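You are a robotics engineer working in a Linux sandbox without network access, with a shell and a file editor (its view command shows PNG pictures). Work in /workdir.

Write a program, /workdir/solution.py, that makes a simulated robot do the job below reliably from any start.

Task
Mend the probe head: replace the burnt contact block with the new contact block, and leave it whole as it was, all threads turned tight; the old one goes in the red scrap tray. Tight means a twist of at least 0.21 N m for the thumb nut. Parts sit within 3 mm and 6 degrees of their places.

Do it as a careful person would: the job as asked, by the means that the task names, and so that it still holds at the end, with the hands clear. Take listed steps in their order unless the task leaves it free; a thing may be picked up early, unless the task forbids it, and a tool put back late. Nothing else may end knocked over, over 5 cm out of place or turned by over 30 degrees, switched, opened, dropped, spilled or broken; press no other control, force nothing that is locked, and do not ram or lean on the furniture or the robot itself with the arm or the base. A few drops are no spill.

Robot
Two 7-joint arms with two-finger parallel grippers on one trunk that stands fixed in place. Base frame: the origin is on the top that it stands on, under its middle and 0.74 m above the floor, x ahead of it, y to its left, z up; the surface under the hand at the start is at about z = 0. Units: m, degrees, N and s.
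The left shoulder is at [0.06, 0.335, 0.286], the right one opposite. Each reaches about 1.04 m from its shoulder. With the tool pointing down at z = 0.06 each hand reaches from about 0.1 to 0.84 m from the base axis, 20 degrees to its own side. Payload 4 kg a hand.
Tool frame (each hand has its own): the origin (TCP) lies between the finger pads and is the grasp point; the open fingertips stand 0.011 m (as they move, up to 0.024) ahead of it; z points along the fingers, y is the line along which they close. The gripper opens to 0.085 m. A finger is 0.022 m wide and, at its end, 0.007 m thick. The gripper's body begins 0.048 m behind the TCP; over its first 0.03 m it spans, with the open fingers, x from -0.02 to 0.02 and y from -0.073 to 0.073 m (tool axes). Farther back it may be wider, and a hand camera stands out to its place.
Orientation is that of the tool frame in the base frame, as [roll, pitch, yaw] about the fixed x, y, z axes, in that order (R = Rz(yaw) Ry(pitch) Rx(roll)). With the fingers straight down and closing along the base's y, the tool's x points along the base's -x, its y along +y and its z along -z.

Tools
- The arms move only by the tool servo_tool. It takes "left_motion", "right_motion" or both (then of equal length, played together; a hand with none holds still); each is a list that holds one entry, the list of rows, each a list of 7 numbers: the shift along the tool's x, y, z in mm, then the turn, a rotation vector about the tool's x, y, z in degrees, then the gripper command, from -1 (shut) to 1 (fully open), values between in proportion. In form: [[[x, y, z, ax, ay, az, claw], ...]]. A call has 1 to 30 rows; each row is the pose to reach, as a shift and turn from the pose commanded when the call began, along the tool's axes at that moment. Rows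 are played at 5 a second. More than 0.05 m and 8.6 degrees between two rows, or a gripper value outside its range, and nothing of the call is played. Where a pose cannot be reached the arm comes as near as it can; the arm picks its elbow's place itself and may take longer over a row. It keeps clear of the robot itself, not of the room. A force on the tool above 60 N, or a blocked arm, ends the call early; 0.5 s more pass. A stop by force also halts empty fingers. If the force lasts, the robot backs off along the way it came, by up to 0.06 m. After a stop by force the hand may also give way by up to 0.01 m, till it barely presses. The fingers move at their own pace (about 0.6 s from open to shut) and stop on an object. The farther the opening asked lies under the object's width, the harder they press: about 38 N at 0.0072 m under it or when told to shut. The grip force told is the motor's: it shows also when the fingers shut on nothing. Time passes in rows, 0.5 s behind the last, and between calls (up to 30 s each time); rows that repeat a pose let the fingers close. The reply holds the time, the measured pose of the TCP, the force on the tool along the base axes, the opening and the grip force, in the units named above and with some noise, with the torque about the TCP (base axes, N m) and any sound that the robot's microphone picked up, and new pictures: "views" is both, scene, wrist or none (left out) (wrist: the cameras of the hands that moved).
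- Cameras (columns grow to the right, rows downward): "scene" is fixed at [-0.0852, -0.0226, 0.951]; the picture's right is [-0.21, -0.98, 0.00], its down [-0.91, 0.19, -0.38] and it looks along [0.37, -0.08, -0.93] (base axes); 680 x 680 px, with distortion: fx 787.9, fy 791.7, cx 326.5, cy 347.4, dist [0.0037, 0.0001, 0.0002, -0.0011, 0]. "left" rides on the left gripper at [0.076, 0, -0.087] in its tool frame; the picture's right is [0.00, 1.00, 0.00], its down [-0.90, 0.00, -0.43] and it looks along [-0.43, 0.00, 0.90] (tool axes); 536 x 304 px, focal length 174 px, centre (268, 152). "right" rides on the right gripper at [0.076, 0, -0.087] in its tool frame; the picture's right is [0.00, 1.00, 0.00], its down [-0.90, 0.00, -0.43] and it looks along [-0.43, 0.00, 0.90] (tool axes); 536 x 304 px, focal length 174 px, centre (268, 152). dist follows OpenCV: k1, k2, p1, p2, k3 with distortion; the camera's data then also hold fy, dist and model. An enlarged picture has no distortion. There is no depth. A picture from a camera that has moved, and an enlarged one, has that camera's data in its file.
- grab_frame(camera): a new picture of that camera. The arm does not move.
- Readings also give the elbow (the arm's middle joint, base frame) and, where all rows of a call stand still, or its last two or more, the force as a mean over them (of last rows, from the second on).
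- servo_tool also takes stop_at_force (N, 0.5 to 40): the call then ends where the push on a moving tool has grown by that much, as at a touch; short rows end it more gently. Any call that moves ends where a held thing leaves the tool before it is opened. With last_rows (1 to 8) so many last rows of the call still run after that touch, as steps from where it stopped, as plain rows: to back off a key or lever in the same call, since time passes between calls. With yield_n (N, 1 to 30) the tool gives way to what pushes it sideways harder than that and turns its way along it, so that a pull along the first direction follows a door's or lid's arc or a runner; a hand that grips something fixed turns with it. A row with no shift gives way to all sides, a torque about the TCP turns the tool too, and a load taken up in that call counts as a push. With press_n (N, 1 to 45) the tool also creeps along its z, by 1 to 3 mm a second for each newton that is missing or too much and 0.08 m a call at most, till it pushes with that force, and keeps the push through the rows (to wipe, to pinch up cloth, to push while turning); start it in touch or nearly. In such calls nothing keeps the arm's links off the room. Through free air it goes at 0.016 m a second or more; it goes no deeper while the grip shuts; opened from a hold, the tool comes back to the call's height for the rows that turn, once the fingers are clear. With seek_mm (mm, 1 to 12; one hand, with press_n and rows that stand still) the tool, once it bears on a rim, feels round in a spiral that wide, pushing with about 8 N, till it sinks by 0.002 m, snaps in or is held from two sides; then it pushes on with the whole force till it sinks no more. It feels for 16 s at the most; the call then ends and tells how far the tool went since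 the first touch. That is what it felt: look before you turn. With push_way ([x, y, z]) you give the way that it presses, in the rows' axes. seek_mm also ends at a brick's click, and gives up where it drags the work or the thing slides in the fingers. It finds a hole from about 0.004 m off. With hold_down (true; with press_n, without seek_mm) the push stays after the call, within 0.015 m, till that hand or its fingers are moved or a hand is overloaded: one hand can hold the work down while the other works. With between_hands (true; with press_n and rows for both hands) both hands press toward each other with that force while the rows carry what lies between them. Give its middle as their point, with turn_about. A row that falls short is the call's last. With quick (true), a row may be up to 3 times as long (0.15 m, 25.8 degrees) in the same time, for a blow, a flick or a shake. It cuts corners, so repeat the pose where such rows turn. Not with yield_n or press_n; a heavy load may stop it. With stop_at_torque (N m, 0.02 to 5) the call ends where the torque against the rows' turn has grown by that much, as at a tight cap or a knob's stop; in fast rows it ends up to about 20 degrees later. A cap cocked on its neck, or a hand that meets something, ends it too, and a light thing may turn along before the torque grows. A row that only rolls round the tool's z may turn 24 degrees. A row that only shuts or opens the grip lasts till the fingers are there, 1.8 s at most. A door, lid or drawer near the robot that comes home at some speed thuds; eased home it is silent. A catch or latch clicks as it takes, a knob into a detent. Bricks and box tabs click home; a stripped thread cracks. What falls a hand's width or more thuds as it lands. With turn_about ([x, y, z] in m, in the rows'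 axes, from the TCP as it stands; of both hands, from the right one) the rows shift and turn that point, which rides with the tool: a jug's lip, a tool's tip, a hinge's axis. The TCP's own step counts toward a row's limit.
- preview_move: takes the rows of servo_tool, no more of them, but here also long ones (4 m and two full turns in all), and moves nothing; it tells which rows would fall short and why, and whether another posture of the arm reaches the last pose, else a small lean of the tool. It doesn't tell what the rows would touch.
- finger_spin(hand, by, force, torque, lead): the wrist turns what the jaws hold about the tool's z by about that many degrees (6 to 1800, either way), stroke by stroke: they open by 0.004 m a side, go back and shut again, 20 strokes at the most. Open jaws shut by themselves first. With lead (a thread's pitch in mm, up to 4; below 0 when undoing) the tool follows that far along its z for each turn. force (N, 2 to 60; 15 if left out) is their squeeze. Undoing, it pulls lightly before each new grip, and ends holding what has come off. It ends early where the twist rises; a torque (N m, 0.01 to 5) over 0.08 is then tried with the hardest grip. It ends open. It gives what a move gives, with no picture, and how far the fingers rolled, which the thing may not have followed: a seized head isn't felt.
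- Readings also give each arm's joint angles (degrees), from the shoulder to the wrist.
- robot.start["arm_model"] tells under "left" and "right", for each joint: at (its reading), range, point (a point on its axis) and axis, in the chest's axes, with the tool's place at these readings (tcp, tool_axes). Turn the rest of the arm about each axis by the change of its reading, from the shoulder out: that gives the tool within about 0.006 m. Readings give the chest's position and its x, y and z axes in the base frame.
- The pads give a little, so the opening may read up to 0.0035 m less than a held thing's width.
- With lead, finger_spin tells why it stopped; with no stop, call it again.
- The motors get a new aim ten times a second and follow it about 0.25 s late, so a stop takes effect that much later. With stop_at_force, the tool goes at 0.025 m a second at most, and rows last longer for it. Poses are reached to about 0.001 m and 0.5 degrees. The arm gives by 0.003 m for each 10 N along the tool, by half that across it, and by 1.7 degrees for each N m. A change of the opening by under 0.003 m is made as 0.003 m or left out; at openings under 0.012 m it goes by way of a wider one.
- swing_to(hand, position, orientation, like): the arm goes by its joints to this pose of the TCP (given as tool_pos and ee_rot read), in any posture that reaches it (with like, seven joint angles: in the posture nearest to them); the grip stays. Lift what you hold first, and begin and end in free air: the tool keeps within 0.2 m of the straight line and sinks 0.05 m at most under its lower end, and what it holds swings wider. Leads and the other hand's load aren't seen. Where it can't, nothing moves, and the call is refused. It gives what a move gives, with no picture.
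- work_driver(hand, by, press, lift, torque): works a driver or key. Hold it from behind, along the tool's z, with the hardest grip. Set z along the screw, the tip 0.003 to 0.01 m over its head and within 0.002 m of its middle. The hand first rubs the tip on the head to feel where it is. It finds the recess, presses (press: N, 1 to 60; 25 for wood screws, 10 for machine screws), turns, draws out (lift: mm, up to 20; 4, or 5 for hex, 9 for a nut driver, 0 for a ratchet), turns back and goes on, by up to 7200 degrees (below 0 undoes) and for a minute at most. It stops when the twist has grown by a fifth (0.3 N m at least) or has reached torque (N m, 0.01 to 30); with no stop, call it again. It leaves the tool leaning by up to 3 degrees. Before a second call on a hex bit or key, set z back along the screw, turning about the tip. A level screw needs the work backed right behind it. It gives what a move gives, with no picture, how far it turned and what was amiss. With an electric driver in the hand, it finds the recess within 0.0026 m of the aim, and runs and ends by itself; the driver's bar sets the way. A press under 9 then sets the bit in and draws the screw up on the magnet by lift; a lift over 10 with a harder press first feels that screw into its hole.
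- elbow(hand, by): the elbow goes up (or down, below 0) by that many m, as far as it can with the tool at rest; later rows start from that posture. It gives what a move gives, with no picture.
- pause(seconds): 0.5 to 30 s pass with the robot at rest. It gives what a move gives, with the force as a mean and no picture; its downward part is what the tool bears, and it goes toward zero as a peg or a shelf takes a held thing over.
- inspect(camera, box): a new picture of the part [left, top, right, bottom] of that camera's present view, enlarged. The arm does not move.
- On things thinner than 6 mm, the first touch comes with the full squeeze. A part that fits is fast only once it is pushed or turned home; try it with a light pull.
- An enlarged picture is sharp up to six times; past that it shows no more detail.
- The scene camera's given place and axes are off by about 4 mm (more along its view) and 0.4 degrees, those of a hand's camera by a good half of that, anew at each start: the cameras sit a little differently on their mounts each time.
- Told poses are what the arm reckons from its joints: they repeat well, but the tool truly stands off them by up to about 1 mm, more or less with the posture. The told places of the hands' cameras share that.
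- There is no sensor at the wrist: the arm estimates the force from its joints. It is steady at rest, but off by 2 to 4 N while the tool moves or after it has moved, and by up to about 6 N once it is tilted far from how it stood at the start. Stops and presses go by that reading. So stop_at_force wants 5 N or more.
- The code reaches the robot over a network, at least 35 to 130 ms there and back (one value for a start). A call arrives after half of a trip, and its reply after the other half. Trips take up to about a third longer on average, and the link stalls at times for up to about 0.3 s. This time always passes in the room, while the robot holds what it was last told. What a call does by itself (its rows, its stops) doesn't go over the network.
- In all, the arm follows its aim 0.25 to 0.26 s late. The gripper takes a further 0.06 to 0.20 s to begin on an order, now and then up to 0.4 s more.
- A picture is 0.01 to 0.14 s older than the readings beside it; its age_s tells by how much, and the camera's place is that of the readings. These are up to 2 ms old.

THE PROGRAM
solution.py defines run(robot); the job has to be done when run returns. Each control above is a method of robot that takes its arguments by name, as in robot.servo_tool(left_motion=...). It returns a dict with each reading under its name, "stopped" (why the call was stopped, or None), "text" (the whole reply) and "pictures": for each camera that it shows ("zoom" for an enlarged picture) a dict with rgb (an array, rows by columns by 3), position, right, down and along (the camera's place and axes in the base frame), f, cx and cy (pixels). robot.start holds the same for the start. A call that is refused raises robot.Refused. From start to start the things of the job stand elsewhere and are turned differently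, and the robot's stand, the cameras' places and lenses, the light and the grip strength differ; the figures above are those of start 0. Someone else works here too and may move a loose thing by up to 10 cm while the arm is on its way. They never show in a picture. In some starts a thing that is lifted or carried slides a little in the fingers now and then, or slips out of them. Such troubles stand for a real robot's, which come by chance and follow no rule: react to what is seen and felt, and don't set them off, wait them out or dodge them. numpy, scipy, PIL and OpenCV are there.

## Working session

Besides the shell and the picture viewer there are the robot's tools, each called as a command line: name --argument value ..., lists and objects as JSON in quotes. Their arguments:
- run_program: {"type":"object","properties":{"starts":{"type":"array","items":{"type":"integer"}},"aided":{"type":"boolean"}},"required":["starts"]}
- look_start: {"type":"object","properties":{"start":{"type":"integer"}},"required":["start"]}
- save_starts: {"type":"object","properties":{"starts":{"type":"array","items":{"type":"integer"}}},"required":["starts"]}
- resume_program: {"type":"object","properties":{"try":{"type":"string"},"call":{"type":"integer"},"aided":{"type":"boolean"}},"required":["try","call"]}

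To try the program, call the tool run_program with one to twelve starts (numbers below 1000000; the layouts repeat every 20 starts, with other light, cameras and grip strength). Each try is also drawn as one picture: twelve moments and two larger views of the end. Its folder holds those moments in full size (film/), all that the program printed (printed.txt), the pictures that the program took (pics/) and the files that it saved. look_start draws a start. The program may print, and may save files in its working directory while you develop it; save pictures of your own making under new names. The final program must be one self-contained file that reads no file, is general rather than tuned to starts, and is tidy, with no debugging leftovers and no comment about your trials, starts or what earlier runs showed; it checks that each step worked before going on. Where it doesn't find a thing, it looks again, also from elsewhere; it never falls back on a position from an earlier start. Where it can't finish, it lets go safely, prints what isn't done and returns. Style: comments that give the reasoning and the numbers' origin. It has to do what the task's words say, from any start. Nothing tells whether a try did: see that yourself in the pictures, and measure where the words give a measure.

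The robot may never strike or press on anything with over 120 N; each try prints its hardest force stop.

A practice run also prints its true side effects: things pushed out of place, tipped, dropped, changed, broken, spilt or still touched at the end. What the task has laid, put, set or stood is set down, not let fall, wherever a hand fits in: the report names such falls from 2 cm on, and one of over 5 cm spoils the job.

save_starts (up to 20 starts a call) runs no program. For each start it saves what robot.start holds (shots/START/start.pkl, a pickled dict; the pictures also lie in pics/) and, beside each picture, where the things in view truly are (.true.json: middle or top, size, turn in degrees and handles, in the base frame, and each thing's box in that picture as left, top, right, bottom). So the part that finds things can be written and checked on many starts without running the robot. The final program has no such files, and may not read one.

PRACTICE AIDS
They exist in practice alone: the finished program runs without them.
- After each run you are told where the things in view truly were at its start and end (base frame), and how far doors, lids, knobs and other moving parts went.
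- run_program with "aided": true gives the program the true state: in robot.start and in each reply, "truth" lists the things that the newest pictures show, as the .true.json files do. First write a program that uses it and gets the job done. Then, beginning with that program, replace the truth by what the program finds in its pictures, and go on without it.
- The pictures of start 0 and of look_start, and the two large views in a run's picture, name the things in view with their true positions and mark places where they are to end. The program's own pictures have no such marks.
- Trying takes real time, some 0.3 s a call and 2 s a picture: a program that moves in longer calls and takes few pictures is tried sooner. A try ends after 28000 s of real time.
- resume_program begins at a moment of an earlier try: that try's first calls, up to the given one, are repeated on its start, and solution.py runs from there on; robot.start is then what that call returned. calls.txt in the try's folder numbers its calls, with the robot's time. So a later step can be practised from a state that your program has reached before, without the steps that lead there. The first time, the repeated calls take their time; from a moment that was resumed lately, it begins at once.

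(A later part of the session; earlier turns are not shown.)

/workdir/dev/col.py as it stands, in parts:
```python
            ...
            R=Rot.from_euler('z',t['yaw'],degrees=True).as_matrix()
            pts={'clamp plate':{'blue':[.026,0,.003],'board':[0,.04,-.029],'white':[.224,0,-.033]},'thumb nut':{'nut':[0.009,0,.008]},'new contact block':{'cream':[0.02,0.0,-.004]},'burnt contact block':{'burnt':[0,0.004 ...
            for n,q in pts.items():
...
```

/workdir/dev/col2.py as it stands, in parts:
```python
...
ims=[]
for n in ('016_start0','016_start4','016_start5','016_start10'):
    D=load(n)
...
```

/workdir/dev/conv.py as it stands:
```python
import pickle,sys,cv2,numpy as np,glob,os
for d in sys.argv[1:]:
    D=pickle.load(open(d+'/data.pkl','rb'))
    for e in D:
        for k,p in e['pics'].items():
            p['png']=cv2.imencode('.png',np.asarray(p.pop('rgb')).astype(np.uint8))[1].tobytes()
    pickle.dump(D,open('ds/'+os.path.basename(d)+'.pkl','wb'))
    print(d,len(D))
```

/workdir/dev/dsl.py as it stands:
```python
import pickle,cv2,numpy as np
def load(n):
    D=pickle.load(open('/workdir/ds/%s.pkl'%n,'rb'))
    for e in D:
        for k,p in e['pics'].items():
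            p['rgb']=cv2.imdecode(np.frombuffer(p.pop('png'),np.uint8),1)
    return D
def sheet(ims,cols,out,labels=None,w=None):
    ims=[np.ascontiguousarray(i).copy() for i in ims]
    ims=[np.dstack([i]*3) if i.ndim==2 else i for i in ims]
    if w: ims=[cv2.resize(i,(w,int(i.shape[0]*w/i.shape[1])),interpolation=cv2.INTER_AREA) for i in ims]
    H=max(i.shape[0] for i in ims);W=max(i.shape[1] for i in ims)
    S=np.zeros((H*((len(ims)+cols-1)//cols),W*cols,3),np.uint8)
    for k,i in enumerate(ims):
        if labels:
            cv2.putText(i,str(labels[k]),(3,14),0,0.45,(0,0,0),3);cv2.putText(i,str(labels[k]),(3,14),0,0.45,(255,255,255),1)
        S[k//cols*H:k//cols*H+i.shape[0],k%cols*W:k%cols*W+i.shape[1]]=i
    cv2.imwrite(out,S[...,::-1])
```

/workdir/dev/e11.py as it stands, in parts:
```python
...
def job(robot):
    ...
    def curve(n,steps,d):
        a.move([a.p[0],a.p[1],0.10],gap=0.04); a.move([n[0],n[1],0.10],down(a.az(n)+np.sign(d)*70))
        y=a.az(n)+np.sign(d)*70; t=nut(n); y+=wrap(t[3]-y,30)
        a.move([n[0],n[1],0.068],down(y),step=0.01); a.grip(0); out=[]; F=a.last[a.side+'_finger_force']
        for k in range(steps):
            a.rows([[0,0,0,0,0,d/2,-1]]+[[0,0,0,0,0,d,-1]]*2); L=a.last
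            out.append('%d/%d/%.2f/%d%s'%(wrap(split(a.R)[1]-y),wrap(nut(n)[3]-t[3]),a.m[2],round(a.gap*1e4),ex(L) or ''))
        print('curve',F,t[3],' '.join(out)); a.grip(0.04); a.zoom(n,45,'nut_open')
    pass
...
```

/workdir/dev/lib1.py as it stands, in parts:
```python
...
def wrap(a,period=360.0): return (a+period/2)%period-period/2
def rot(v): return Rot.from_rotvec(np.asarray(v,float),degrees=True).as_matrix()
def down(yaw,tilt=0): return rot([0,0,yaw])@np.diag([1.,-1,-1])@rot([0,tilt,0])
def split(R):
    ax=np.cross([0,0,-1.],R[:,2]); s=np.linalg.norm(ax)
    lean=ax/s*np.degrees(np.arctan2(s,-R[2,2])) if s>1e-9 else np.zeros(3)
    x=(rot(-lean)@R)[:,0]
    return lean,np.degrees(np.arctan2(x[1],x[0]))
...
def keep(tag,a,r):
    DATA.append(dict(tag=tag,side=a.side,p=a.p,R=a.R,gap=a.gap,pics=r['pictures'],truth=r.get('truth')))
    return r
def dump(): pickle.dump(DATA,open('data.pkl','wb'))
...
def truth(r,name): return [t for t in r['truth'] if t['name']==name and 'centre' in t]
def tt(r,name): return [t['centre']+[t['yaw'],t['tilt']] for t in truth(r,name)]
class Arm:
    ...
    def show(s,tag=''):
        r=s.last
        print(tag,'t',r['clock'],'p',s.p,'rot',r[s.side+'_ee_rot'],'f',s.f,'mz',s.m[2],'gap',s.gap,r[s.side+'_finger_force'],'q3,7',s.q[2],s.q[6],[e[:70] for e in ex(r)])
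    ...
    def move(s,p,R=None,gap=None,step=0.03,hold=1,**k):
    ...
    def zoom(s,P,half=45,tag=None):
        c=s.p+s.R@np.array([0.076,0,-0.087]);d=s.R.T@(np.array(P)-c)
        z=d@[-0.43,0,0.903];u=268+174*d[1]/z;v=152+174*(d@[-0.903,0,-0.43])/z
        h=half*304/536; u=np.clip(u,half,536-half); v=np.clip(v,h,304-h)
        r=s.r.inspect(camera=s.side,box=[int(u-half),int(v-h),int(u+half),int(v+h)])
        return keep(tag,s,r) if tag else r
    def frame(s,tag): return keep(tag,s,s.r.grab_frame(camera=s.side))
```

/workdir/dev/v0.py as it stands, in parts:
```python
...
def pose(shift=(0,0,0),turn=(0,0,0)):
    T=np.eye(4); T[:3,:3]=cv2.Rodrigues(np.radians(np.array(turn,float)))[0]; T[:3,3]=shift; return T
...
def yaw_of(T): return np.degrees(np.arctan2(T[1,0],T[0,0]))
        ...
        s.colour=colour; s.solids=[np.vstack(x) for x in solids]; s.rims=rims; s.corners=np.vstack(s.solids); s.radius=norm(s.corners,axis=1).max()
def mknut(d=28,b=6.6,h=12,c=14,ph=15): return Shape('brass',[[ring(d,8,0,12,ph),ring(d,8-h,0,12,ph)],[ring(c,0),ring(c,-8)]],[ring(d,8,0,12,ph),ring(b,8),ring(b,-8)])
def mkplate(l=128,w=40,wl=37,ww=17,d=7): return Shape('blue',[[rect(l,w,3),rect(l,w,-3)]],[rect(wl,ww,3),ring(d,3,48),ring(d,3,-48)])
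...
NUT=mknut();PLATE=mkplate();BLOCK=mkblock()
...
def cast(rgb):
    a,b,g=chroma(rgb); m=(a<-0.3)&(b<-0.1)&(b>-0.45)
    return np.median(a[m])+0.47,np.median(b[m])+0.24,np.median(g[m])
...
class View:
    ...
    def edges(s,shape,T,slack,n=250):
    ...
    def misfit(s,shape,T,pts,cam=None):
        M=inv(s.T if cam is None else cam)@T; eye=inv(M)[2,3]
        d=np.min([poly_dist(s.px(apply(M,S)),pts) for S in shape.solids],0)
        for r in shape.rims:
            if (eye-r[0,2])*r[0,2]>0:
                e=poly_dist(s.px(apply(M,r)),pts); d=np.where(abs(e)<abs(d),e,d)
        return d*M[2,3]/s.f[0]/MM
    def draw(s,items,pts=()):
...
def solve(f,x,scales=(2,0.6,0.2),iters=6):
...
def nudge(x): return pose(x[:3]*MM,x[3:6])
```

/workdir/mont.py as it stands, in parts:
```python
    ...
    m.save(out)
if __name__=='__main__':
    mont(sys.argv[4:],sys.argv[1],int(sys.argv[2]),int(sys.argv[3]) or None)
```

View /tmp/a.png

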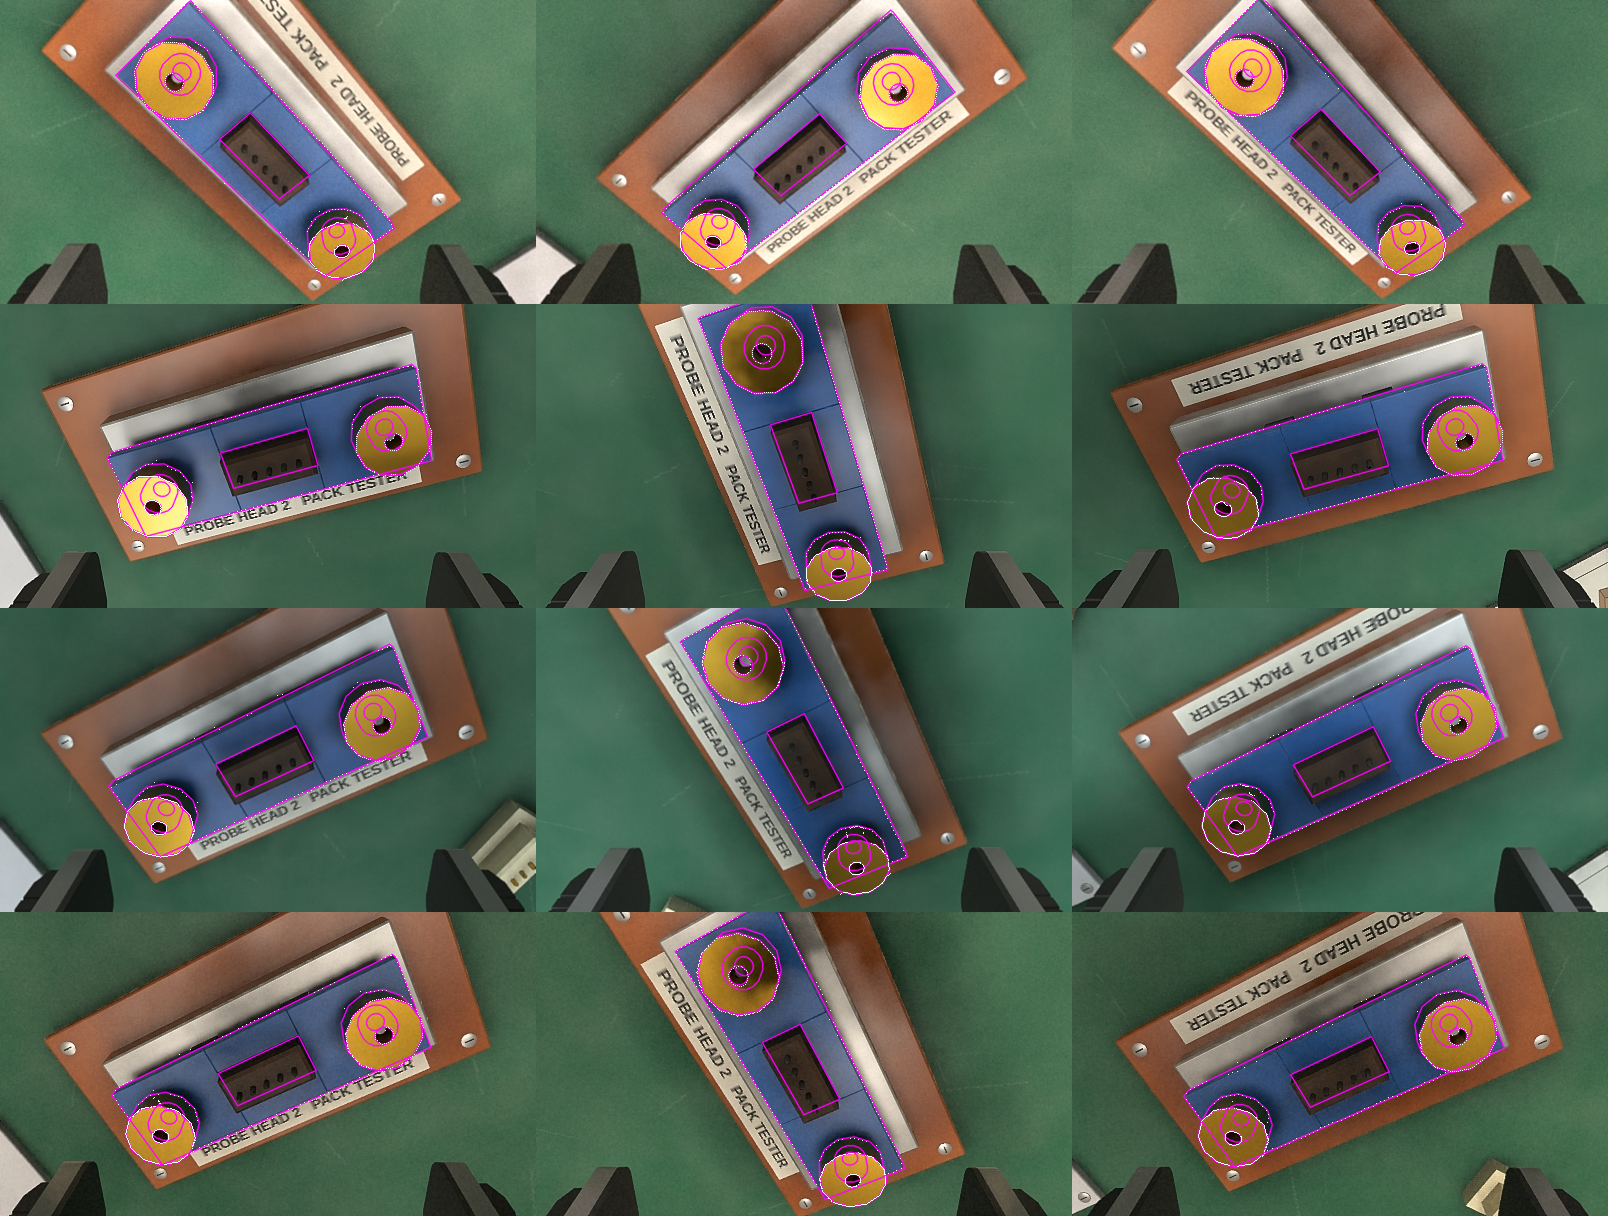

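```bash
cd /workdir/dev; sed -i 's/c=14,ph=15)/c=14,ph=0)/' v0.py; cat > t1.py <<'E'
from dsl import *; from v0 import *; import sys,time
np.set_printoptions(precision=2,suppress=True,linewidth=200)
def tr(e,n): return [pose(t['centre'],[0,0,t['yaw']]) for t in e['truth'] if t['name']==n and 'centre' in t]
def pic(e): return list(e['pics'].values())[0]
def tool(e): T=np.eye(4); T[:3,:3]=e['R']; T[:3,3]=e['p']; return T
def calib(D,show=None):
    cs=cast(pic(D[2])['rgb']); H0=tr(D[3],'clamp plate')[0]; H0[2,3]=0
    V=[View(pic(e),cs) for e in D if e['tag']=='cal']
    no=[e for e in D if e['tag']=='nut_open']
    parts=lambda x:[(NUT,H0@nudge(np.r_[x[0],x[1],0,0,0,x[2]])@pose([s*0.048,0,0.05],[0,0,y])) for s,y in ((-1,x[3]),(1,x[4]))]+[(PLATE,H0@nudge(np.r_[x[5],x[6],39,0,0,x[7]]))]
    O=[(v,i) for v in V for i in range(3)]+[(View(pic(no[0]),cs),0),(View(pic(no[4]),cs),1)]
    p0=parts(np.zeros(8)); O=[(v,i,v.edges(*p0[i],0.01)) for v,i in O]
    def f(x):
        p=parts(x); return np.concatenate([v.misfit(*p[i],q,v.told@nudge(x[8:])) for v,i,q in O])
    x=solve(f,np.zeros(14),(4,1.5,0.5)); E=nudge(x[8:])
    if show is not None:
        print(x,np.median(abs(f(x))))
        for v,i,q in O[-2:]: v.T=v.told@E; show.append(v.draw(parts(x),[q]))
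    return cs,E,H0@nudge(np.r_[x[0],x[1],0,0,0,x[2]])
if __name__=='__main__':
    ims=[]
    for n in ('016_start0','016_start4','016_start5','016_start10'):
        D=load(n); cs,E,H=calib(D,ims)
        def dims(name,tags,mk,d0,k=0):
            es=[[e for e in D if e['tag']==name+' '+t] for t in tags]
            if min(map(len,es))<=k: return
            es=[e[k] for e in es]
            V=[View(pic(e),cs,E) for e in es]; T=min(tr(es[0],name),key=lambda T:norm(T[:2,3]-es[0]['p'][:2]))
            P=[v.edges(mk(*d0),T,0.008) for v in V]
            g=lambda x:T@nudge(np.r_[x[:3],0,0,x[3]])
            f=lambda x:np.concatenate([v.misfit(mk(*(d0+x[4:])),g(x),p) for v,p in zip(V,P)])
            x=solve(f,np.zeros(4+len(d0))); print(name,x[:4],d0+x[4:],np.median(abs(f(x))))
            ims.append(V[0].draw([(mk(*(d0+x[4:])),g(x))],P[:1]))
        dims('new contact block',['look','hover'],mkblock,np.array([36,16,12,29.]))
        dims('clamp plate',['look','hover'],mkplate,np.array([128,40.]),1)
        dims('thumb nut',['look','hover'],mknut,np.array([28,6.6,12]))
    sheet(ims,4,'/tmp/a.png')
E
python3 t1.py
```

```text
[-0.38  0.05  0.57 -0.04  0.05 -0.5   0.09  0.61  1.55 -0.91 -3.17  0.05  0.05 -0.2 ] 0.1752767626192267
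new contact block [-0.08 -0.17  1.6   0.17] [32.77 16.09 10.85 30.27] 0.027380297892280227
[ 0.21 -0.07 -0.03  0.02 -0.51  0.35 -0.08 -0.02  0.24 -1.39 -0.99 -0.31 -0.07  0.32] 0.11298661782706267
new contact block [ 0.29  0.86  1.06 -0.21] [35.18 16.04 11.08 26.94] 0.01614581873731326
clamp plate [ 1.11 -0.43 -0.33 -0.28] [127.89  39.83] 0.0838258828551693
thumb nut [-0.58  0.62 -1.32 -0.26] [28.41  6.76 11.3 ] 0.088918699518822
[-0.79  0.74 -0.05 -0.27  0.16 -0.77  1.   -0.13 -0.09  0.04 -3.54 -0.02  0.12  0.13] 0.12894531762321398
new contact block [-0.02 -1.13 -0.88 -0.51] [38.38 16.38 12.29 26.38] 0.03748771776913342
clamp plate [-0.64  1.02  0.41 -0.1 ] [127.19  39.72] 0.07917824212689911
thumb nut [-1.02  1.16  0.76  0.34] [28.08  6.62 10.95] 0.025062306525325803
[ 0.12  0.01  0.29  0.2  -0.71  0.2  -0.01  0.33  0.53 -2.62 -1.67 -0.14  0.11 -0.26] 0.1707244866949234
new contact block [-0.03  0.33  0.52  0.59] [37.14 16.18 11.16 26.12] 0.04407975215269954
clamp plate [0.2  0.05 0.4  0.08] [126.87  39.79] 0.05380717282779393
thumb nut [ 1.02  1.69 -3.05  0.75] [28.59  6.75 11.66] 0.0845538378846737
```

View /tmp/a.png

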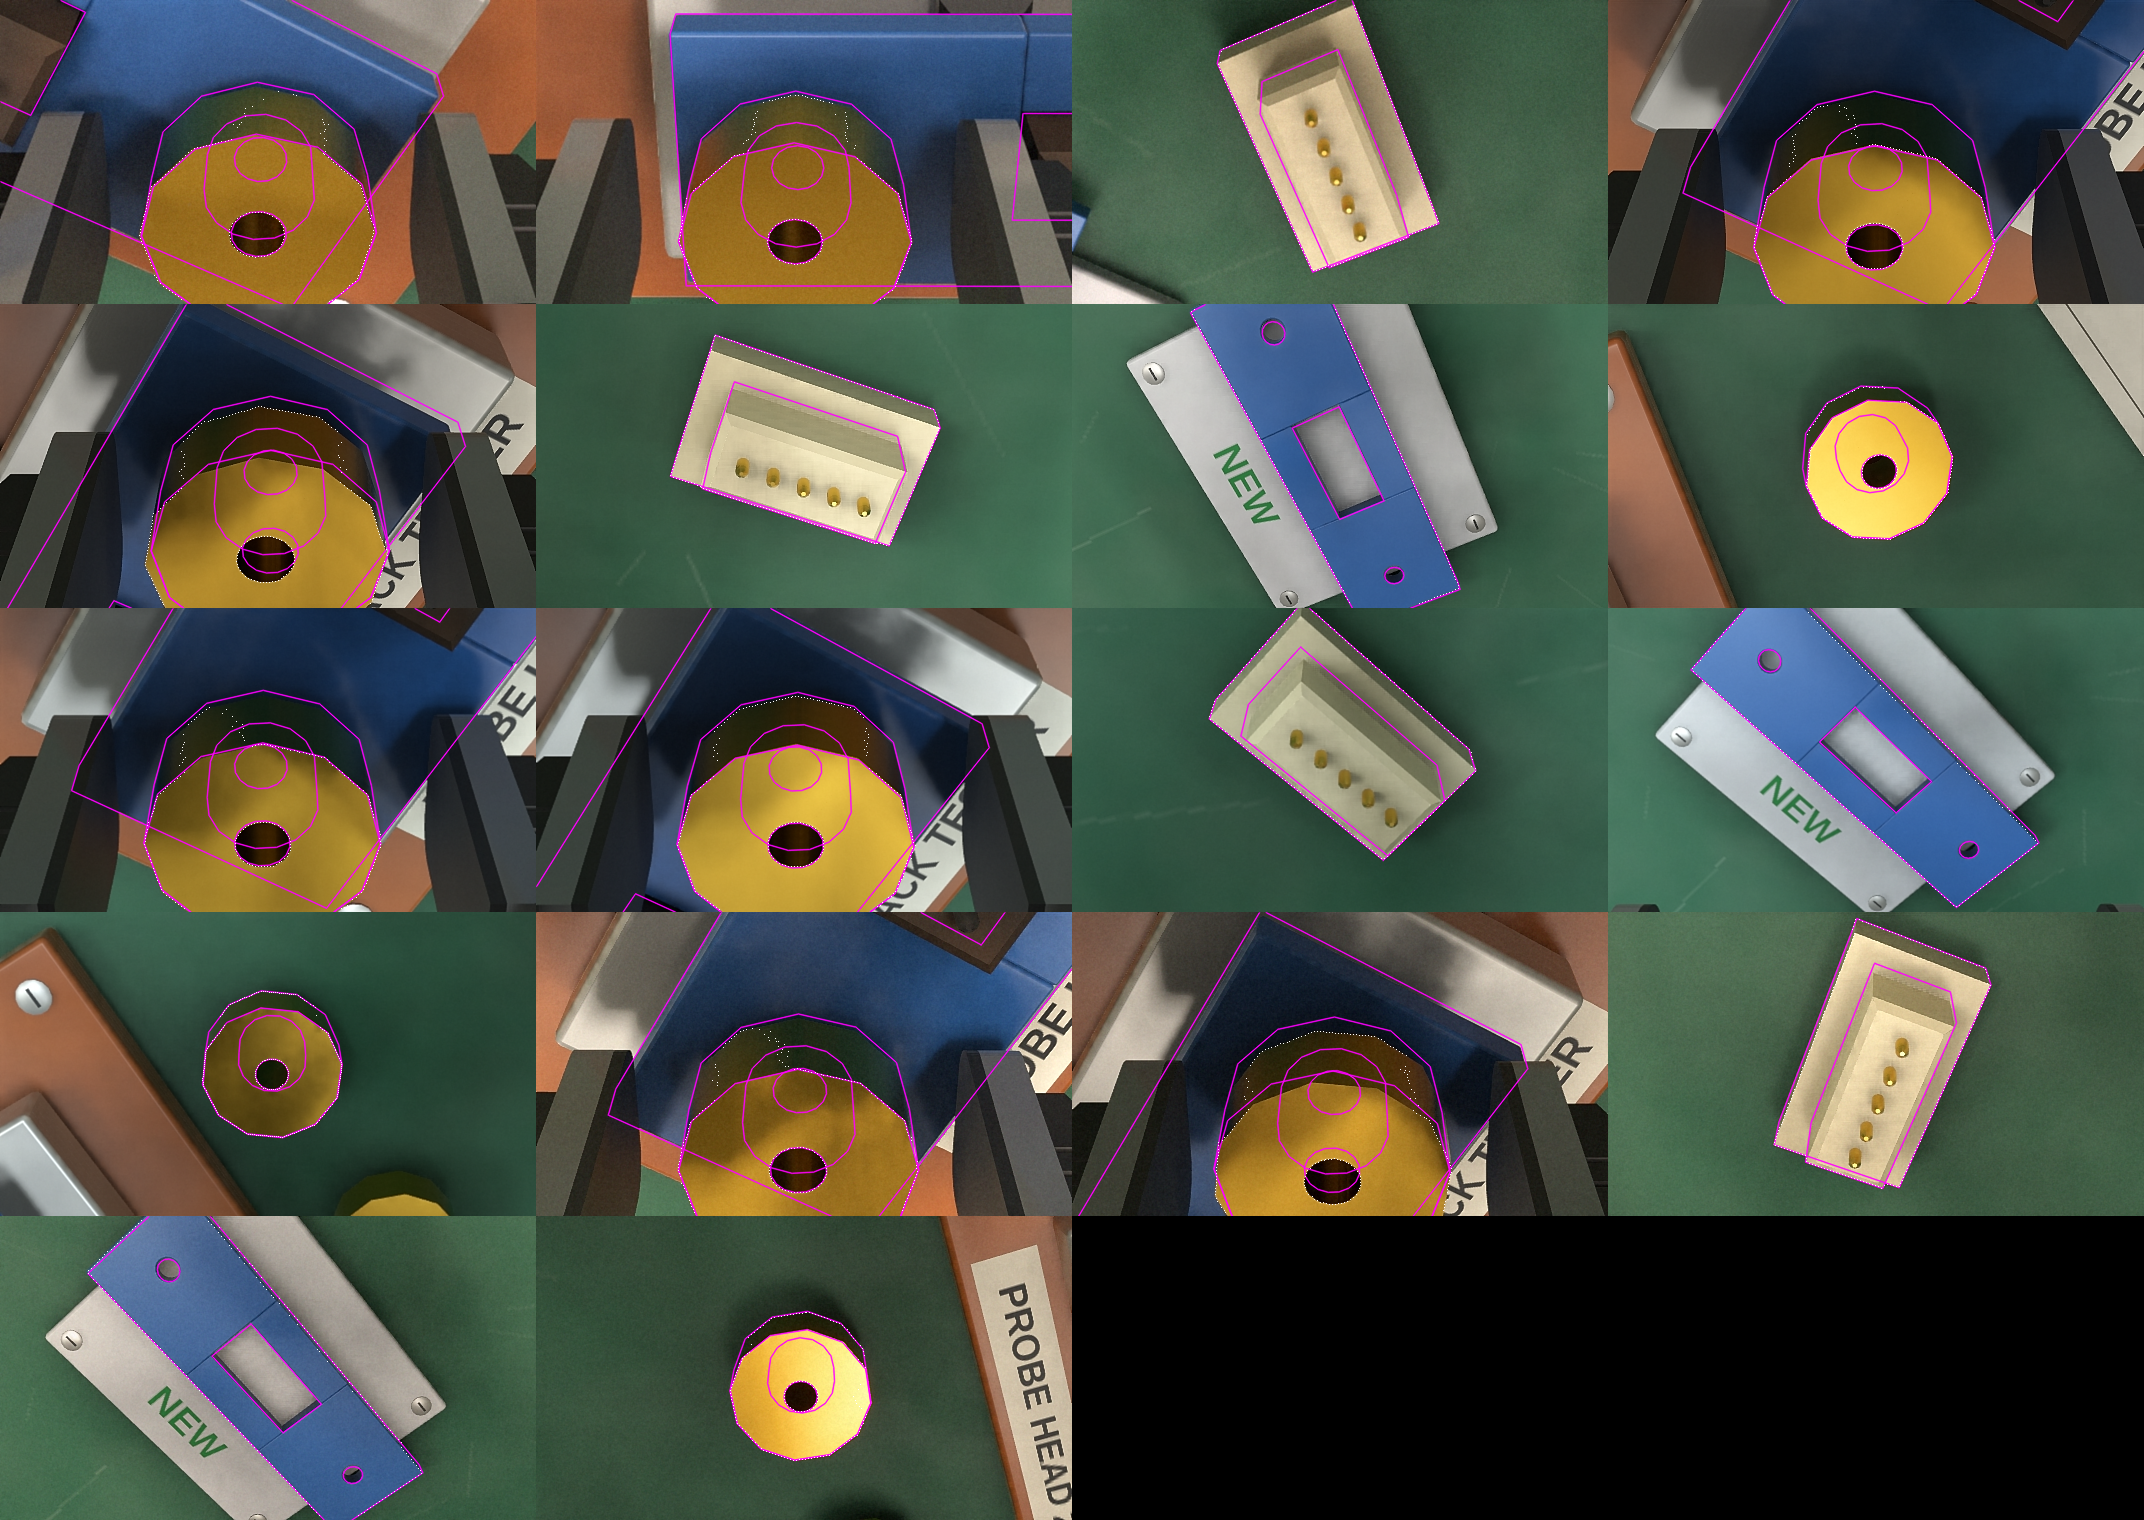

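```bash
cd /workdir/dev; cat > e12.py <<'E'
def run(robot):
    try: job(robot)
    finally: dump()
def job(robot):
    T=robot.start; t0=time.time()
    pl=truth(T,'clamp plate')[0]; c=np.array(pl['centre']); yaw=pl['yaw']
    u=rot([0,0,yaw])[:,0]; v=rot([0,0,yaw])[:,1]
    arms=[Arm(robot,'left'),Arm(robot,'right')]
    B=tt(T,'new contact block')[0]; TR=tt(T,'red scrap tray')[0]
    a,b=sorted(arms,key=lambda a:max(abs(np.linalg.norm(np.array(P[:2])-a.sh)-0.48) for P in (c+u*.05,c-u*.05,B,TR)))
    keep('start',a,T)
    for x in arms: x.move([x.p[0],x.p[1],0.42]); x.frame('raised')
    az=30*np.sign(b.sh[1]); b.move([*(b.sh+0.3*rot([0,0,az])[:2,0]),0.55],down(az)); b.show('parked'); print(b.last[b.side+'_elbow']); b.frame('parked')
    keep('scene',a,robot.grab_frame(camera='scene'))
    a.move([c[0],c[1],0.38],down(a.az(c))); a.frame('high')
    N=[c-u*0.048+[0,0,.015],c+u*0.048+[0,0,.015]]
    for z,rels in ((0.2,(0,-120,120)),(0.1,(120,60,0,-60,-120))):
        for k,rel in enumerate(rels):
            for P in (N if k%2 else N[::-1]):
                a.move([P[0],P[1],z],down(a.az(c)+rel),hold=2); a.zoom(P,45,'nut'); a.zoom(c,150 if z<0.15 else 100,'head')
    def pv(p,R):
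        t=time.time()
        r=robot.preview_move(**{a.side+'_motion':[[[*map(float,a.R.T@(np.array(p)-a.p)*1000),*map(float,Rot.from_matrix(a.R.T@R).as_rotvec(degrees=True)),1]]]})
        print(np.round(p,2),round(time.time()-t,2),{k:v for k,v in r.items() if k not in ('truth','pictures')})
    a.move([c[0],c[1],0.13],down(a.az(c)))
    y=a.az(B)+wrap(B[3]-a.az(B),180)
    pv([B[0],B[1],0.04],down(y)); pv([B[0],B[1],0.13],down(y)); pv([B[0],B[1],0.04],down(y,20)); pv([*(a.sh+rot([0,0,a.az(c)])[:2,0]*0.76),0.04],down(a.az(c))); pv([0.07,0,0.04],down(a.az(c)+90))
    # side views
    for P,yy,tag in ((N[0],yaw+90,'side'),(N[1],yaw+90,'side')):
        a.move(np.array(P)-v*0.05+[0,0,0.08],down(yy+180 if abs(wrap(yy+180-a.az(P)))<150 else yy+180+30*np.sign(wrap(a.az(P)-yy-180))))
        yy=split(a.R)[1]
        a.move(np.array(P)+rot([0,0,yy])[:,0]*0.06+[0,0,0.02],down(yy,-60),step=0.01,stop_at_force=10); a.zoom(P,45,tag); a.zoom(c,45,tag); a.zoom(c,160,tag)
        a.move(a.p+[0,0,0.06],down(yy))
E
cat lib1.py e12.py > ../solution.py
```

```text
(no output)
```

run_program --starts '[0,9,12,21]' --aided true

```text
start 0: the program ran to its end; ended at 77 s after 76 calls; force stops 0; side effects: none; picture: runs/017_start0/film.png
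truly, at the start (base frame, m): new contact block middle [0.157, -0.273, 0.017], turned -51.0 degrees; clamp plate middle [0.29, 0.033, 0.039], turned -101.0 degrees; thumb nut middle [0.299, 0.081, 0.05], turned -101.0 degrees; thumb nut middle [0.281, -0.014, 0.05], turned -101.0 degrees; burnt contact block middle [0.29, 0.033, 0.04], turned -101.0 degrees; red scrap tray top [0.341, -0.28, 0.004], turned -93.0 degrees; red scrap tray middle [0.341, -0.28, 0.015], turned -93.0 degrees; leaflet middle [0.596, -0.071, 0.133], turned -99.0 degrees
truly, at the end (base frame, m): new contact block middle [0.157, -0.273, 0.017], turned -51.0 degrees; clamp plate middle [0.29, 0.033, 0.039], turned -101.0 degrees; thumb nut middle [0.299, 0.081, 0.05], turned -101.0 degrees; thumb nut middle [0.281, -0.014, 0.05], turned -101.0 degrees; burnt contact block middle [0.29, 0.033, 0.04], turned -101.0 degrees; red scrap tray top [0.341, -0.28, 0.004], turned -93.0 degrees; red scrap tray middle [0.341, -0.28, 0.015], turned -93.0 degrees; leaflet middle [0.596, -0.071, 0.133], turned -99.0 degrees
 tool turned by [-19.0, 23.0, 0.0] degrees about the base axes)", 'left hand would fall short': "row 1 (row 1: the arm would meet the robot's body; short by 0.023 m and 0.0 degrees; no clear posture reaches the last pose from here; it does with the tool turned by [-19.0, 23.0, 0.0] degrees about the base axes)"}
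[ 0.16 -0.27  0.13] 0.18 {'stopped': None, 'text': "left hand would fall short: row 1 (row 1: the arm would meet the robot's body; short by 0.022 m and 0.0 degrees; no clear posture reaches the last pose from here; it does with the tool turned by [-19.0, 23.0, 0.0] degrees about the base axes)", 'left hand would fall short': "row 1 (row 1: the arm would meet the robot's body; short by 0.022 m and 0.0 degrees; no clear posture reaches the last pose from here; it does with the tool turned by [-19.0, 23.0, 0.0] degrees about the base axes)"}
[ 0.16 -0.27  0.04] 0.19 {'stopped': None, 'text': "left hand would fall short: row 1 (row 1: the arm would meet the robot's body; short by 0.023 m and 1.0 degrees; no clear posture reaches the last pose from here; it does with the tool turned by [-29.0, 2.0, -7.0] degrees about the base axes)", 'left hand would fall short': "row 1 (row 1: the arm would meet the robot's body; short by 0.023 m and 1.0 degrees; no clear posture reaches the last pose from here; it does with the tool turned by [-29.0, 2.0, -7.0] degrees about the base axes)"}
[ 0.53 -0.27  0.04] 0.19 {'stopped': None, 'text': 'left hand would fall short: row 1 (row 1: joint 4 at its end (1 is at the shoulder); short by 0.027 m and 0.0 degrees; no clear posture reaches the last pose from here; it does with the tool turned by [-12.0, -9.0, 0.0] degrees about the base axes)', 'left hand would fall short': 'row 1 (row 1: joint 4 at its end (1 is at the shoulder); short by 0.027 m and 0.0 degrees; no clear posture reaches the last pose from here; it does with the tool turned by [-12.0, -9.0, 0.0] degrees about the base axes)'}
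[0.07 0.   0.04] 0.2 {'stopped': None, 'text': "left hand would fall short: row 1 (row 1: the arm would meet the robot's body; short by 0.009 m and 3.0 degrees; no clear posture reaches the last pose from here; it does with the tool turned by [24.0, 18.0, 0.0] degrees about the base axes)", 'left hand would fall short': "row 1 (row 1: the arm would meet the robot's body; short by 0.009 m and 3.0 degrees; no clear posture reaches the last pose from here; it does with the tool turned by [24.0, 18.0, 0.0] degrees about the base axes)"}

start 9: the program ran to its end; ended at 78 s after 76 calls; force stops 0; side effects: none; picture: runs/017_start9/film.png
truly, at the start (base frame, m): new contact block middle [0.188, -0.11, 0.017], turned -19.0 degrees; clamp plate middle [0.237, 0.203, 0.039], turned -75.0 degrees; thumb nut middle [0.224, 0.249, 0.05], turned -75.0 degrees; thumb nut middle [0.249, 0.156, 0.05], turned -75.0 degrees; burnt contact block middle [0.237, 0.203, 0.04], turned -75.0 degrees; red scrap tray top [0.462, -0.069, 0.004], turned -103.0 degrees; red scrap tray middle [0.462, -0.069, 0.015], turned -103.0 degrees; leaflet middle [0.473, 0.354, 0.133], turned -79.0 degrees
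truly, at the end (base frame, m): new contact block middle [0.188, -0.11, 0.017], turned -19.0 degrees; clamp plate middle [0.237, 0.203, 0.039], turned -75.0 degrees; thumb nut middle [0.224, 0.249, 0.05], turned -75.0 degrees; thumb nut middle [0.249, 0.156, 0.05], turned -75.0 degrees; burnt contact block middle [0.237, 0.203, 0.04], turned -75.0 degrees; red scrap tray top [0.462, -0.069, 0.004], turned -103.0 degrees; leaflet middle [0.473, 0.354, 0.133], turned -79.0 degrees; red scrap tray middle [0.462, -0.069, 0.015], turned -103.0 degrees
parked t 8.3 p [0.3274 0.4795 0.5421] rot [179.9, -0.1, 37.8] f [ 1.9 -2.6  1.2] mz 0.17 gap 0.0851 0.1 q3,7 7.4 -7.7 []
[0.082, 0.3449, 0.7062]
[ 0.19 -0.11  0.04] 0.09 {'stopped': None, 'text': 'every row is in reach', 'every row is in reach': ''}
[ 0.19 -0.11  0.13] 0.08 {'stopped': None, 'text': 'every row is in reach', 'every row is in reach': ''}
[ 0.19 -0.11  0.04] 0.08 {'stopped': None, 'text': 'every row is in reach', 'every row is in reach': ''}
[0.3  0.39 0.04] 0.15 {'stopped': None, 'text': 'right hand would fall short: row 1 (row 1: joint 4 at its end (1 is at the shoulder); short by 0.03 m and 0.0 degrees; no clear posture reaches the last pose from here; it does with the tool turned by [14.0, -5.0, 0.0] degrees about the base axes)', 'right hand would fall short': 'row 1 (row 1: joint 4 at its end (1 is at the shoulder); short by 0.03 m and 0.0 degrees; no clear posture reaches the last pose from here; it does with the tool turned by [14.0, -5.0, 0.0] degrees about the base axes)'}
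[0.07 0.   0.04] 0.18 {'stopped': None, 'text': "right hand would fall short: row 1 (row 1: the arm would meet the robot's body; short by 0.017 m and 5.0 degrees; no clear posture reaches the last pose from here; it does with the tool turned by [-14.0, 5.0, 0.0] degrees about the base axes)", 'right hand would fall short': "row 1 (row 1: the arm would meet the robot's body; short by 0.017 m and 5.0 degrees; no clear posture reaches the last pose from here; it does with the tool turned by [-14.0, 5.0, 0.0] degrees about the base axes)"}

start 12: the program ran to its end; ended at 74 s after 77 calls; force stops 0; side effects: none; picture: runs/017_start12/film.png
truly, at the start (base frame, m): new contact block middle [0.335, 0.021, 0.017], turned 173.0 degrees; clamp plate middle [0.199, 0.031, 0.039], turned -99.0 degrees; thumb nut middle [0.207, 0.078, 0.05], turned -99.0 degrees; thumb nut middle [0.192, -0.017, 0.05], turned -99.0 degrees; burnt contact block middle [0.199, 0.031, 0.04], turned -99.0 degrees; red scrap tray top [0.324, -0.268, 0.004], turned -96.0 degrees; leaflet middle [0.53, 0.06, 0.133], turned -100.0 degrees; red scrap tray middle [0.324, -0.268, 0.015], turned -96.0 degrees
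truly, at the end (base frame, m): new contact block middle [0.335, 0.021, 0.017], turned 173.0 degrees; clamp plate middle [0.199, 0.031, 0.039], turned -99.0 degrees; thumb nut middle [0.207, 0.078, 0.05], turned -99.0 degrees; thumb nut middle [0.192, -0.017, 0.05], turned -99.0 degrees; burnt contact block middle [0.199, 0.031, 0.04], turned -99.0 degrees; red scrap tray top [0.324, -0.268, 0.004], turned -96.0 degrees; red scrap tray middle [0.324, -0.268, 0.015], turned -96.0 degrees; leaflet middle [0.53, 0.06, 0.133], turned -100.0 degrees
parked t 9.3 p [ 0.3237 -0.4701  0.5435] rot [-179.9, -0.1, -22.2] f [0.3 1.2 0.4] mz -0.09 gap 0.0851 0.1 q3,7 -14.4 5.0 []
[0.0729, -0.349, 0.7059]
[0.34 0.02 0.04] 0.06 {'stopped': None, 'text': 'every row is in reach', 'every row is in reach': ''}
[0.34 0.02 0.13] 0.06 {'stopped': None, 'text': 'every row is in reach', 'every row is in reach': ''}
[0.34 0.02 0.04] 0.06 {'stopped': None, 'text': 'every row is in reach', 'every row is in reach': ''}
[ 0.38 -0.36  0.04] 0.2 {'stopped': None, 'text': 'left hand would fall short: row 1 (row 1: joint 4 at its end (1 is at the shoulder); short by 0.027 m and 0.0 degrees; no clear posture reaches the last pose from here; it does with the tool turned by [-14.0, -6.0, 0.0] degrees about the base axes)', 'left hand would fall short': 'row 1 (row 1: joint 4 at its end (1 is at the shoulder); short by 0.027 m and 0.0 degrees; no clear posture reaches the last pose from here; it does with the tool turned by [-14.0, -6.0, 0.0] degrees about the base axes)'}
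[0.07 0.   0.04] 0.18 {'stopped': None, 'text': 'every row is in reach', 'every row is in reach': ''}

start 21: the simulator could not run this start; take another
```

```bash
cd /workdir; python3 dev/conv.py runs/017_start{0,9,12}; rm runs/01[567]*/data.pkl; cd dev; python3 -c "
from dsl import *
ims=[];lab=[]
for n in (0,9,12):
    D=load('017_start%d'%n)
    for e in [e for e in D if e['tag'] in ('parked','scene','high')]+[e for e in D if e['tag']=='side'][:3]:
        im=list(e['pics'].values())[0]['rgb']
        if im.shape[0]>400: im=cv2.resize(im,(304,304),interpolation=cv2.INTER_AREA)
        ims.append(im);lab.append('%d %s'%(n,e['tag']))
sheet(ims,3,'/tmp/a.png',lab)
"; cat > t2.py <<'E'
from t1 import *
NUT=mknut(h=11)
for n in (0,9,12):
    D=load('017_start%d'%n); cs=cast(pic([e for e in D if e['tag']=='high'][0])['rgb']); H0=tr(D[0],'clamp plate')[0]; H0[2,3]=0
    es=[e for e in D if e['tag']=='nut']
    parts=lambda x:[H0@nudge(np.r_[x[0],x[1],0,0,0,x[2]])@pose([s*0.048,0,0.05],[0,0,y]) for s,y in ((-1,x[3]),(1,x[4]))]
    p0=parts(np.zeros(5)); O=[]
    for e in es:
        i=np.argmin([norm(T[:2,3]-e['p'][:2]) for T in p0]); v=View(pic(e),cs); v.f0=v.f; O.append((v,i,v.edges(NUT,p0[i],0.01)))
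    def f(x,O):
        p=parts(x); return np.concatenate([v.misfit(NUT,p[i],q,v.told@nudge(x[5:])) for v,i,q in O])
    for nm,S in (('low',O[6:]),('high',O[:6]),('all',O)):
        x=solve(lambda x:f(x,S),np.zeros(11),(4,1.5,0.7)); print(nm,x,np.median(abs(f(x,S))))
    for (v,i,q),e in zip(O,es):
        v.T=v.told@nudge(x[5:]); T=parts(x)[i]
        y=solve(lambda y:v.misfit(NUT,T@nudge(np.r_[y[:2],0,0,0,y[2]]),q),np.zeros(3))
        z=solve(lambda y:v.misfit(NUT,T@nudge(y),q),np.zeros(6))
        print(i,e['p'][2].round(2),round(yaw_of(tool(e))),y,z,np.median(abs(v.misfit(NUT,T@nudge(z),q))).round(3))
E
python3 t2.py
```

```text
runs/017_start0 44
runs/017_start9 44
runs/017_start12 44
low [-0.42  0.05  0.44 -0.2  -0.03  2.13 -0.88 -2.58  0.01 -0.09  0.06] 0.07611788898088805
high [-0.38 -0.04  0.47 -1.51 -1.29  0.57 -0.58 -1.18  0.17  0.03  1.35] 0.06945614510744552
all [-0.42 -0.01  0.44  1.62  1.79  0.29 -0.64 -2.63  0.11  0.46 -1.64] 0.09610787198389685
1 0.2 -52 [-0.03 -0.03 -0.11] [ 0.21  0.22  1.22 -0.24  0.26 -0.06] 0.026
0 0.2 -52 [ 0.09 -0.18 -0.08] [ 0.33  0.02  1.12 -0.37  0.04  0.02] 0.03
0 0.2 -172 [ 0.12 -0.17 -0.1 ] [ 0.3  -0.6   1.27 -0.33 -0.52 -0.07] 0.022
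1 0.2 -172 [-0.07  0.1  -0.13] [ 0.09 -0.43  1.48 -0.46 -0.35 -0.21] 0.024
1 0.2 68 [ 0.01 -0.19  0.  ] [-0.41 -0.11  1.41 -0.11 -0.09 -0.15] 0.022
0 0.2 68 [0.07 0.03 0.33] [-0.42  0.19  1.72  0.21 -0.26  0.21] 0.023
1 0.1 68 [0.1  0.12 0.02] [ 0.22  0.09 -0.2  -0.02 -0.1   0.01] 0.026
0 0.1 68 [-0.03  0.09  0.1 ] [-0.02  0.08 -0.02 -0.06 -0.01  0.08] 0.02
0 0.1 8 [ 0.11 -0.03  0.13] [0.06 0.12 0.22 0.16 0.07 0.1 ] 0.024
1 0.1 8 [-0.21  0.05 -0.04] [-0.21  0.07 -0.03  0.26  0.04 -0.02] 0.019
1 0.1 -52 [-0.15  0.1  -0.04] [ 0.97  0.96  2.16  0.67 -1.17  0.08] 0.056
0 0.1 -52 [0.21 0.07 0.07] [ 0.27  0.08  0.15 -0.23  0.06  0.13] 0.021
0 0.1 -112 [-0.08  0.05  0.01] [-0.28  0.04 -0.29 -0.31  0.26  0.15] 0.021
1 0.1 -112 [-0.    0.1   0.05] [-0.05  0.08 -0.11 -0.23 -0.08  0.09] 0.021
1 0.1 -172 [-0.03 -0.16 -0.05] [-0.03 -0.12 -0.11 -0.17 -0.17 -0.11] 0.018
0 0.1 -172 [0.06 0.05 0.05] [ 0.09  0.02  0.01 -0.16 -0.21 -0.02] 0.025
low [-0.43 -0.16 -0.39 -0.13  0.03  0.29  0.74  2.6   0.29  0.12 -0.17] 0.12103374432304743
high [-0.31 -0.07 -0.29  0.19 -0.08  0.52  2.69  3.9   0.76  0.07 -0.29] 0.09672849655859513
all [-0.38 -0.12 -0.35 -0.16 -0.19  0.56  0.53  2.84  0.21  0.04 -0.09] 0.11317353897405927
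1 0.2 72 [ 0.    0.13 -0.68] [-0.38  0.38  1.54 -0.11 -0.21  0.2 ] 0.022
0 0.2 72 [ 0.21  0.2  -0.47] [-0.15  0.43  1.5  -0.04 -0.33  0.28] 0.024
0 0.2 -48 [ 0.05 -0.19 -0.72] [ 0.38 -0.01  1.46 -0.25  0.57  0.22] 0.022
1 0.2 -48 [ 0.02  0.18 -0.32] [ 0.35  0.36  1.45 -0.25  0.5   0.21] 0.024
1 0.2 -168 [-0.   -0.07  0.35] [ 0.17 -0.15  0.08 -0.33 -1.36  0.  ] 0.036
0 0.2 -168 [0.17 0.05 0.16] [ 0.34  0.35 -0.83  0.3  -1.06 -0.05] 0.042
1 0.1 -168 [-0.39 -0.71  0.35] [-0.37 -0.47 -0.45 -0.16 -0.16  0.33] 0.026
0 0.1 -168 [ 0.08 -0.15  0.5 ] [ 0.09  0.04 -0.37 -0.23  0.04  0.37] 0.029
0 0.1 131 [0.02 0.1  0.29] [ 0.06  0.12 -0.03  0.13 -0.24  0.34] 0.019
1 0.1 131 [-0.03  0.04  0.23] [ 0.18  0.12 -0.32 -0.04 -0.39  0.17] 0.02
1 0.1 72 [-0.    0.13  0.34] [ 0.28  0.02 -0.52  0.35 -0.33  0.48] 0.022
0 0.1 72 [ 0.05 -0.21  0.26] [ 0.12 -0.18 -0.07  0.47 -0.33  0.42] 0.025
0 0.1 12 [0.1  0.17 0.27] [ 0.1   0.27  0.09  0.44 -0.05  0.27] 0.036
1 0.1 12 [-0.12  0.02  0.4 ] [-0.12  0.19  0.17  0.54  0.05  0.4 ] 0.032
1 0.1 -48 [-0.03 -0.21  0.32] [-0.33 -0.39 -0.46 -0.4   0.6   0.3 ] 0.036
0 0.1 -48 [-0.32  0.06  0.24] [-0.29  0.08  0.08 -0.03  0.06  0.27] 0.016
low [-0.04  0.45 -0.05 18.31 16.34  1.63  0.37 -8.4   0.03 -1.39 -7.29] 0.6355229887496154
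high [-0.09  0.57  0.18 -3.08 -3.05 -3.03  2.08  1.86  0.14  0.01  3.14] 0.05515347271937753
all [ 0.15  0.24 -0.06 12.66  4.03 -1.02  1.08 -3.13 -0.04  0.   -0.58] 0.4542763999976914
1 0.2 -65 [0.53 1.25 1.68] [ 1.23  1.63  3.19 -1.18  1.35 -3.03] 0.033
0 0.2 -65 [ 0.75  0.54 -6.35] [  1.91   0.97   4.05  -0.37   0.5  -11.83] 0.02
0 0.2 175 [-0.17 -0.8  -6.68] [ -0.32  -2.3    4.51  -0.42  -0.62 -12.03] 0.022
1 0.2 175 [-0.26 -0.8  -1.73] [-0.03 -1.88  3.84  0.06 -1.   -3.4 ] 0.026
1 0.2 55 [-1.21  1.01  1.8 ] [-2.37  1.65  4.15  0.09 -0.28 -3.21] 0.02
0 0.2 55 [-1.11  0.77 -6.12] [ -2.23   1.64   4.39   0.04  -0.25 -11.71] 0.02
1 0.1 55 [-0.82  1.69 -2.63] [-2.11  2.12  2.94 -0.08 -0.23 -3.01] 0.025
0 0.1 55 [-0.27  0.8  -3.86] [ -1.84   1.95   3.49  -0.09  -0.09 -11.81] 0.015
0 0.1 -5 [ 0.31  0.57 -4.31] [  0.51   2.69   3.58   0.19   0.45 -11.92] 0.019
1 0.1 -5 [0.09 0.98 4.33] [-0.03  3.02  3.73  0.2   0.44 -3.35] 0.017
1 0.1 -65 [0.22 0.32 3.53] [ 2.    1.41  3.5   0.15  0.41 -3.18] 0.019
0 0.1 -65 [ 0.47  0.23 -3.51] [  2.32   0.99   3.61   0.19   0.38 -11.9 ] 0.015
0 0.1 -125 [-0.1  -0.16 -5.33] [  1.54  -1.37   3.37   0.17   0.13 -11.77] 0.02
1 0.1 -125 [-0.12  0.11  1.39] [ 1.82 -0.88  3.39  0.13  0.12 -3.26] 0.017
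1 0.1 175 [-0.45  0.18  4.13] [-0.38 -2.03  3.58 -0.11 -0.49 -3.31] 0.019
0 0.1 175 [-0.6  -0.4  -5.73] [ -0.78  -2.55   3.38  -0.12  -0.43 -11.97] 0.022
```

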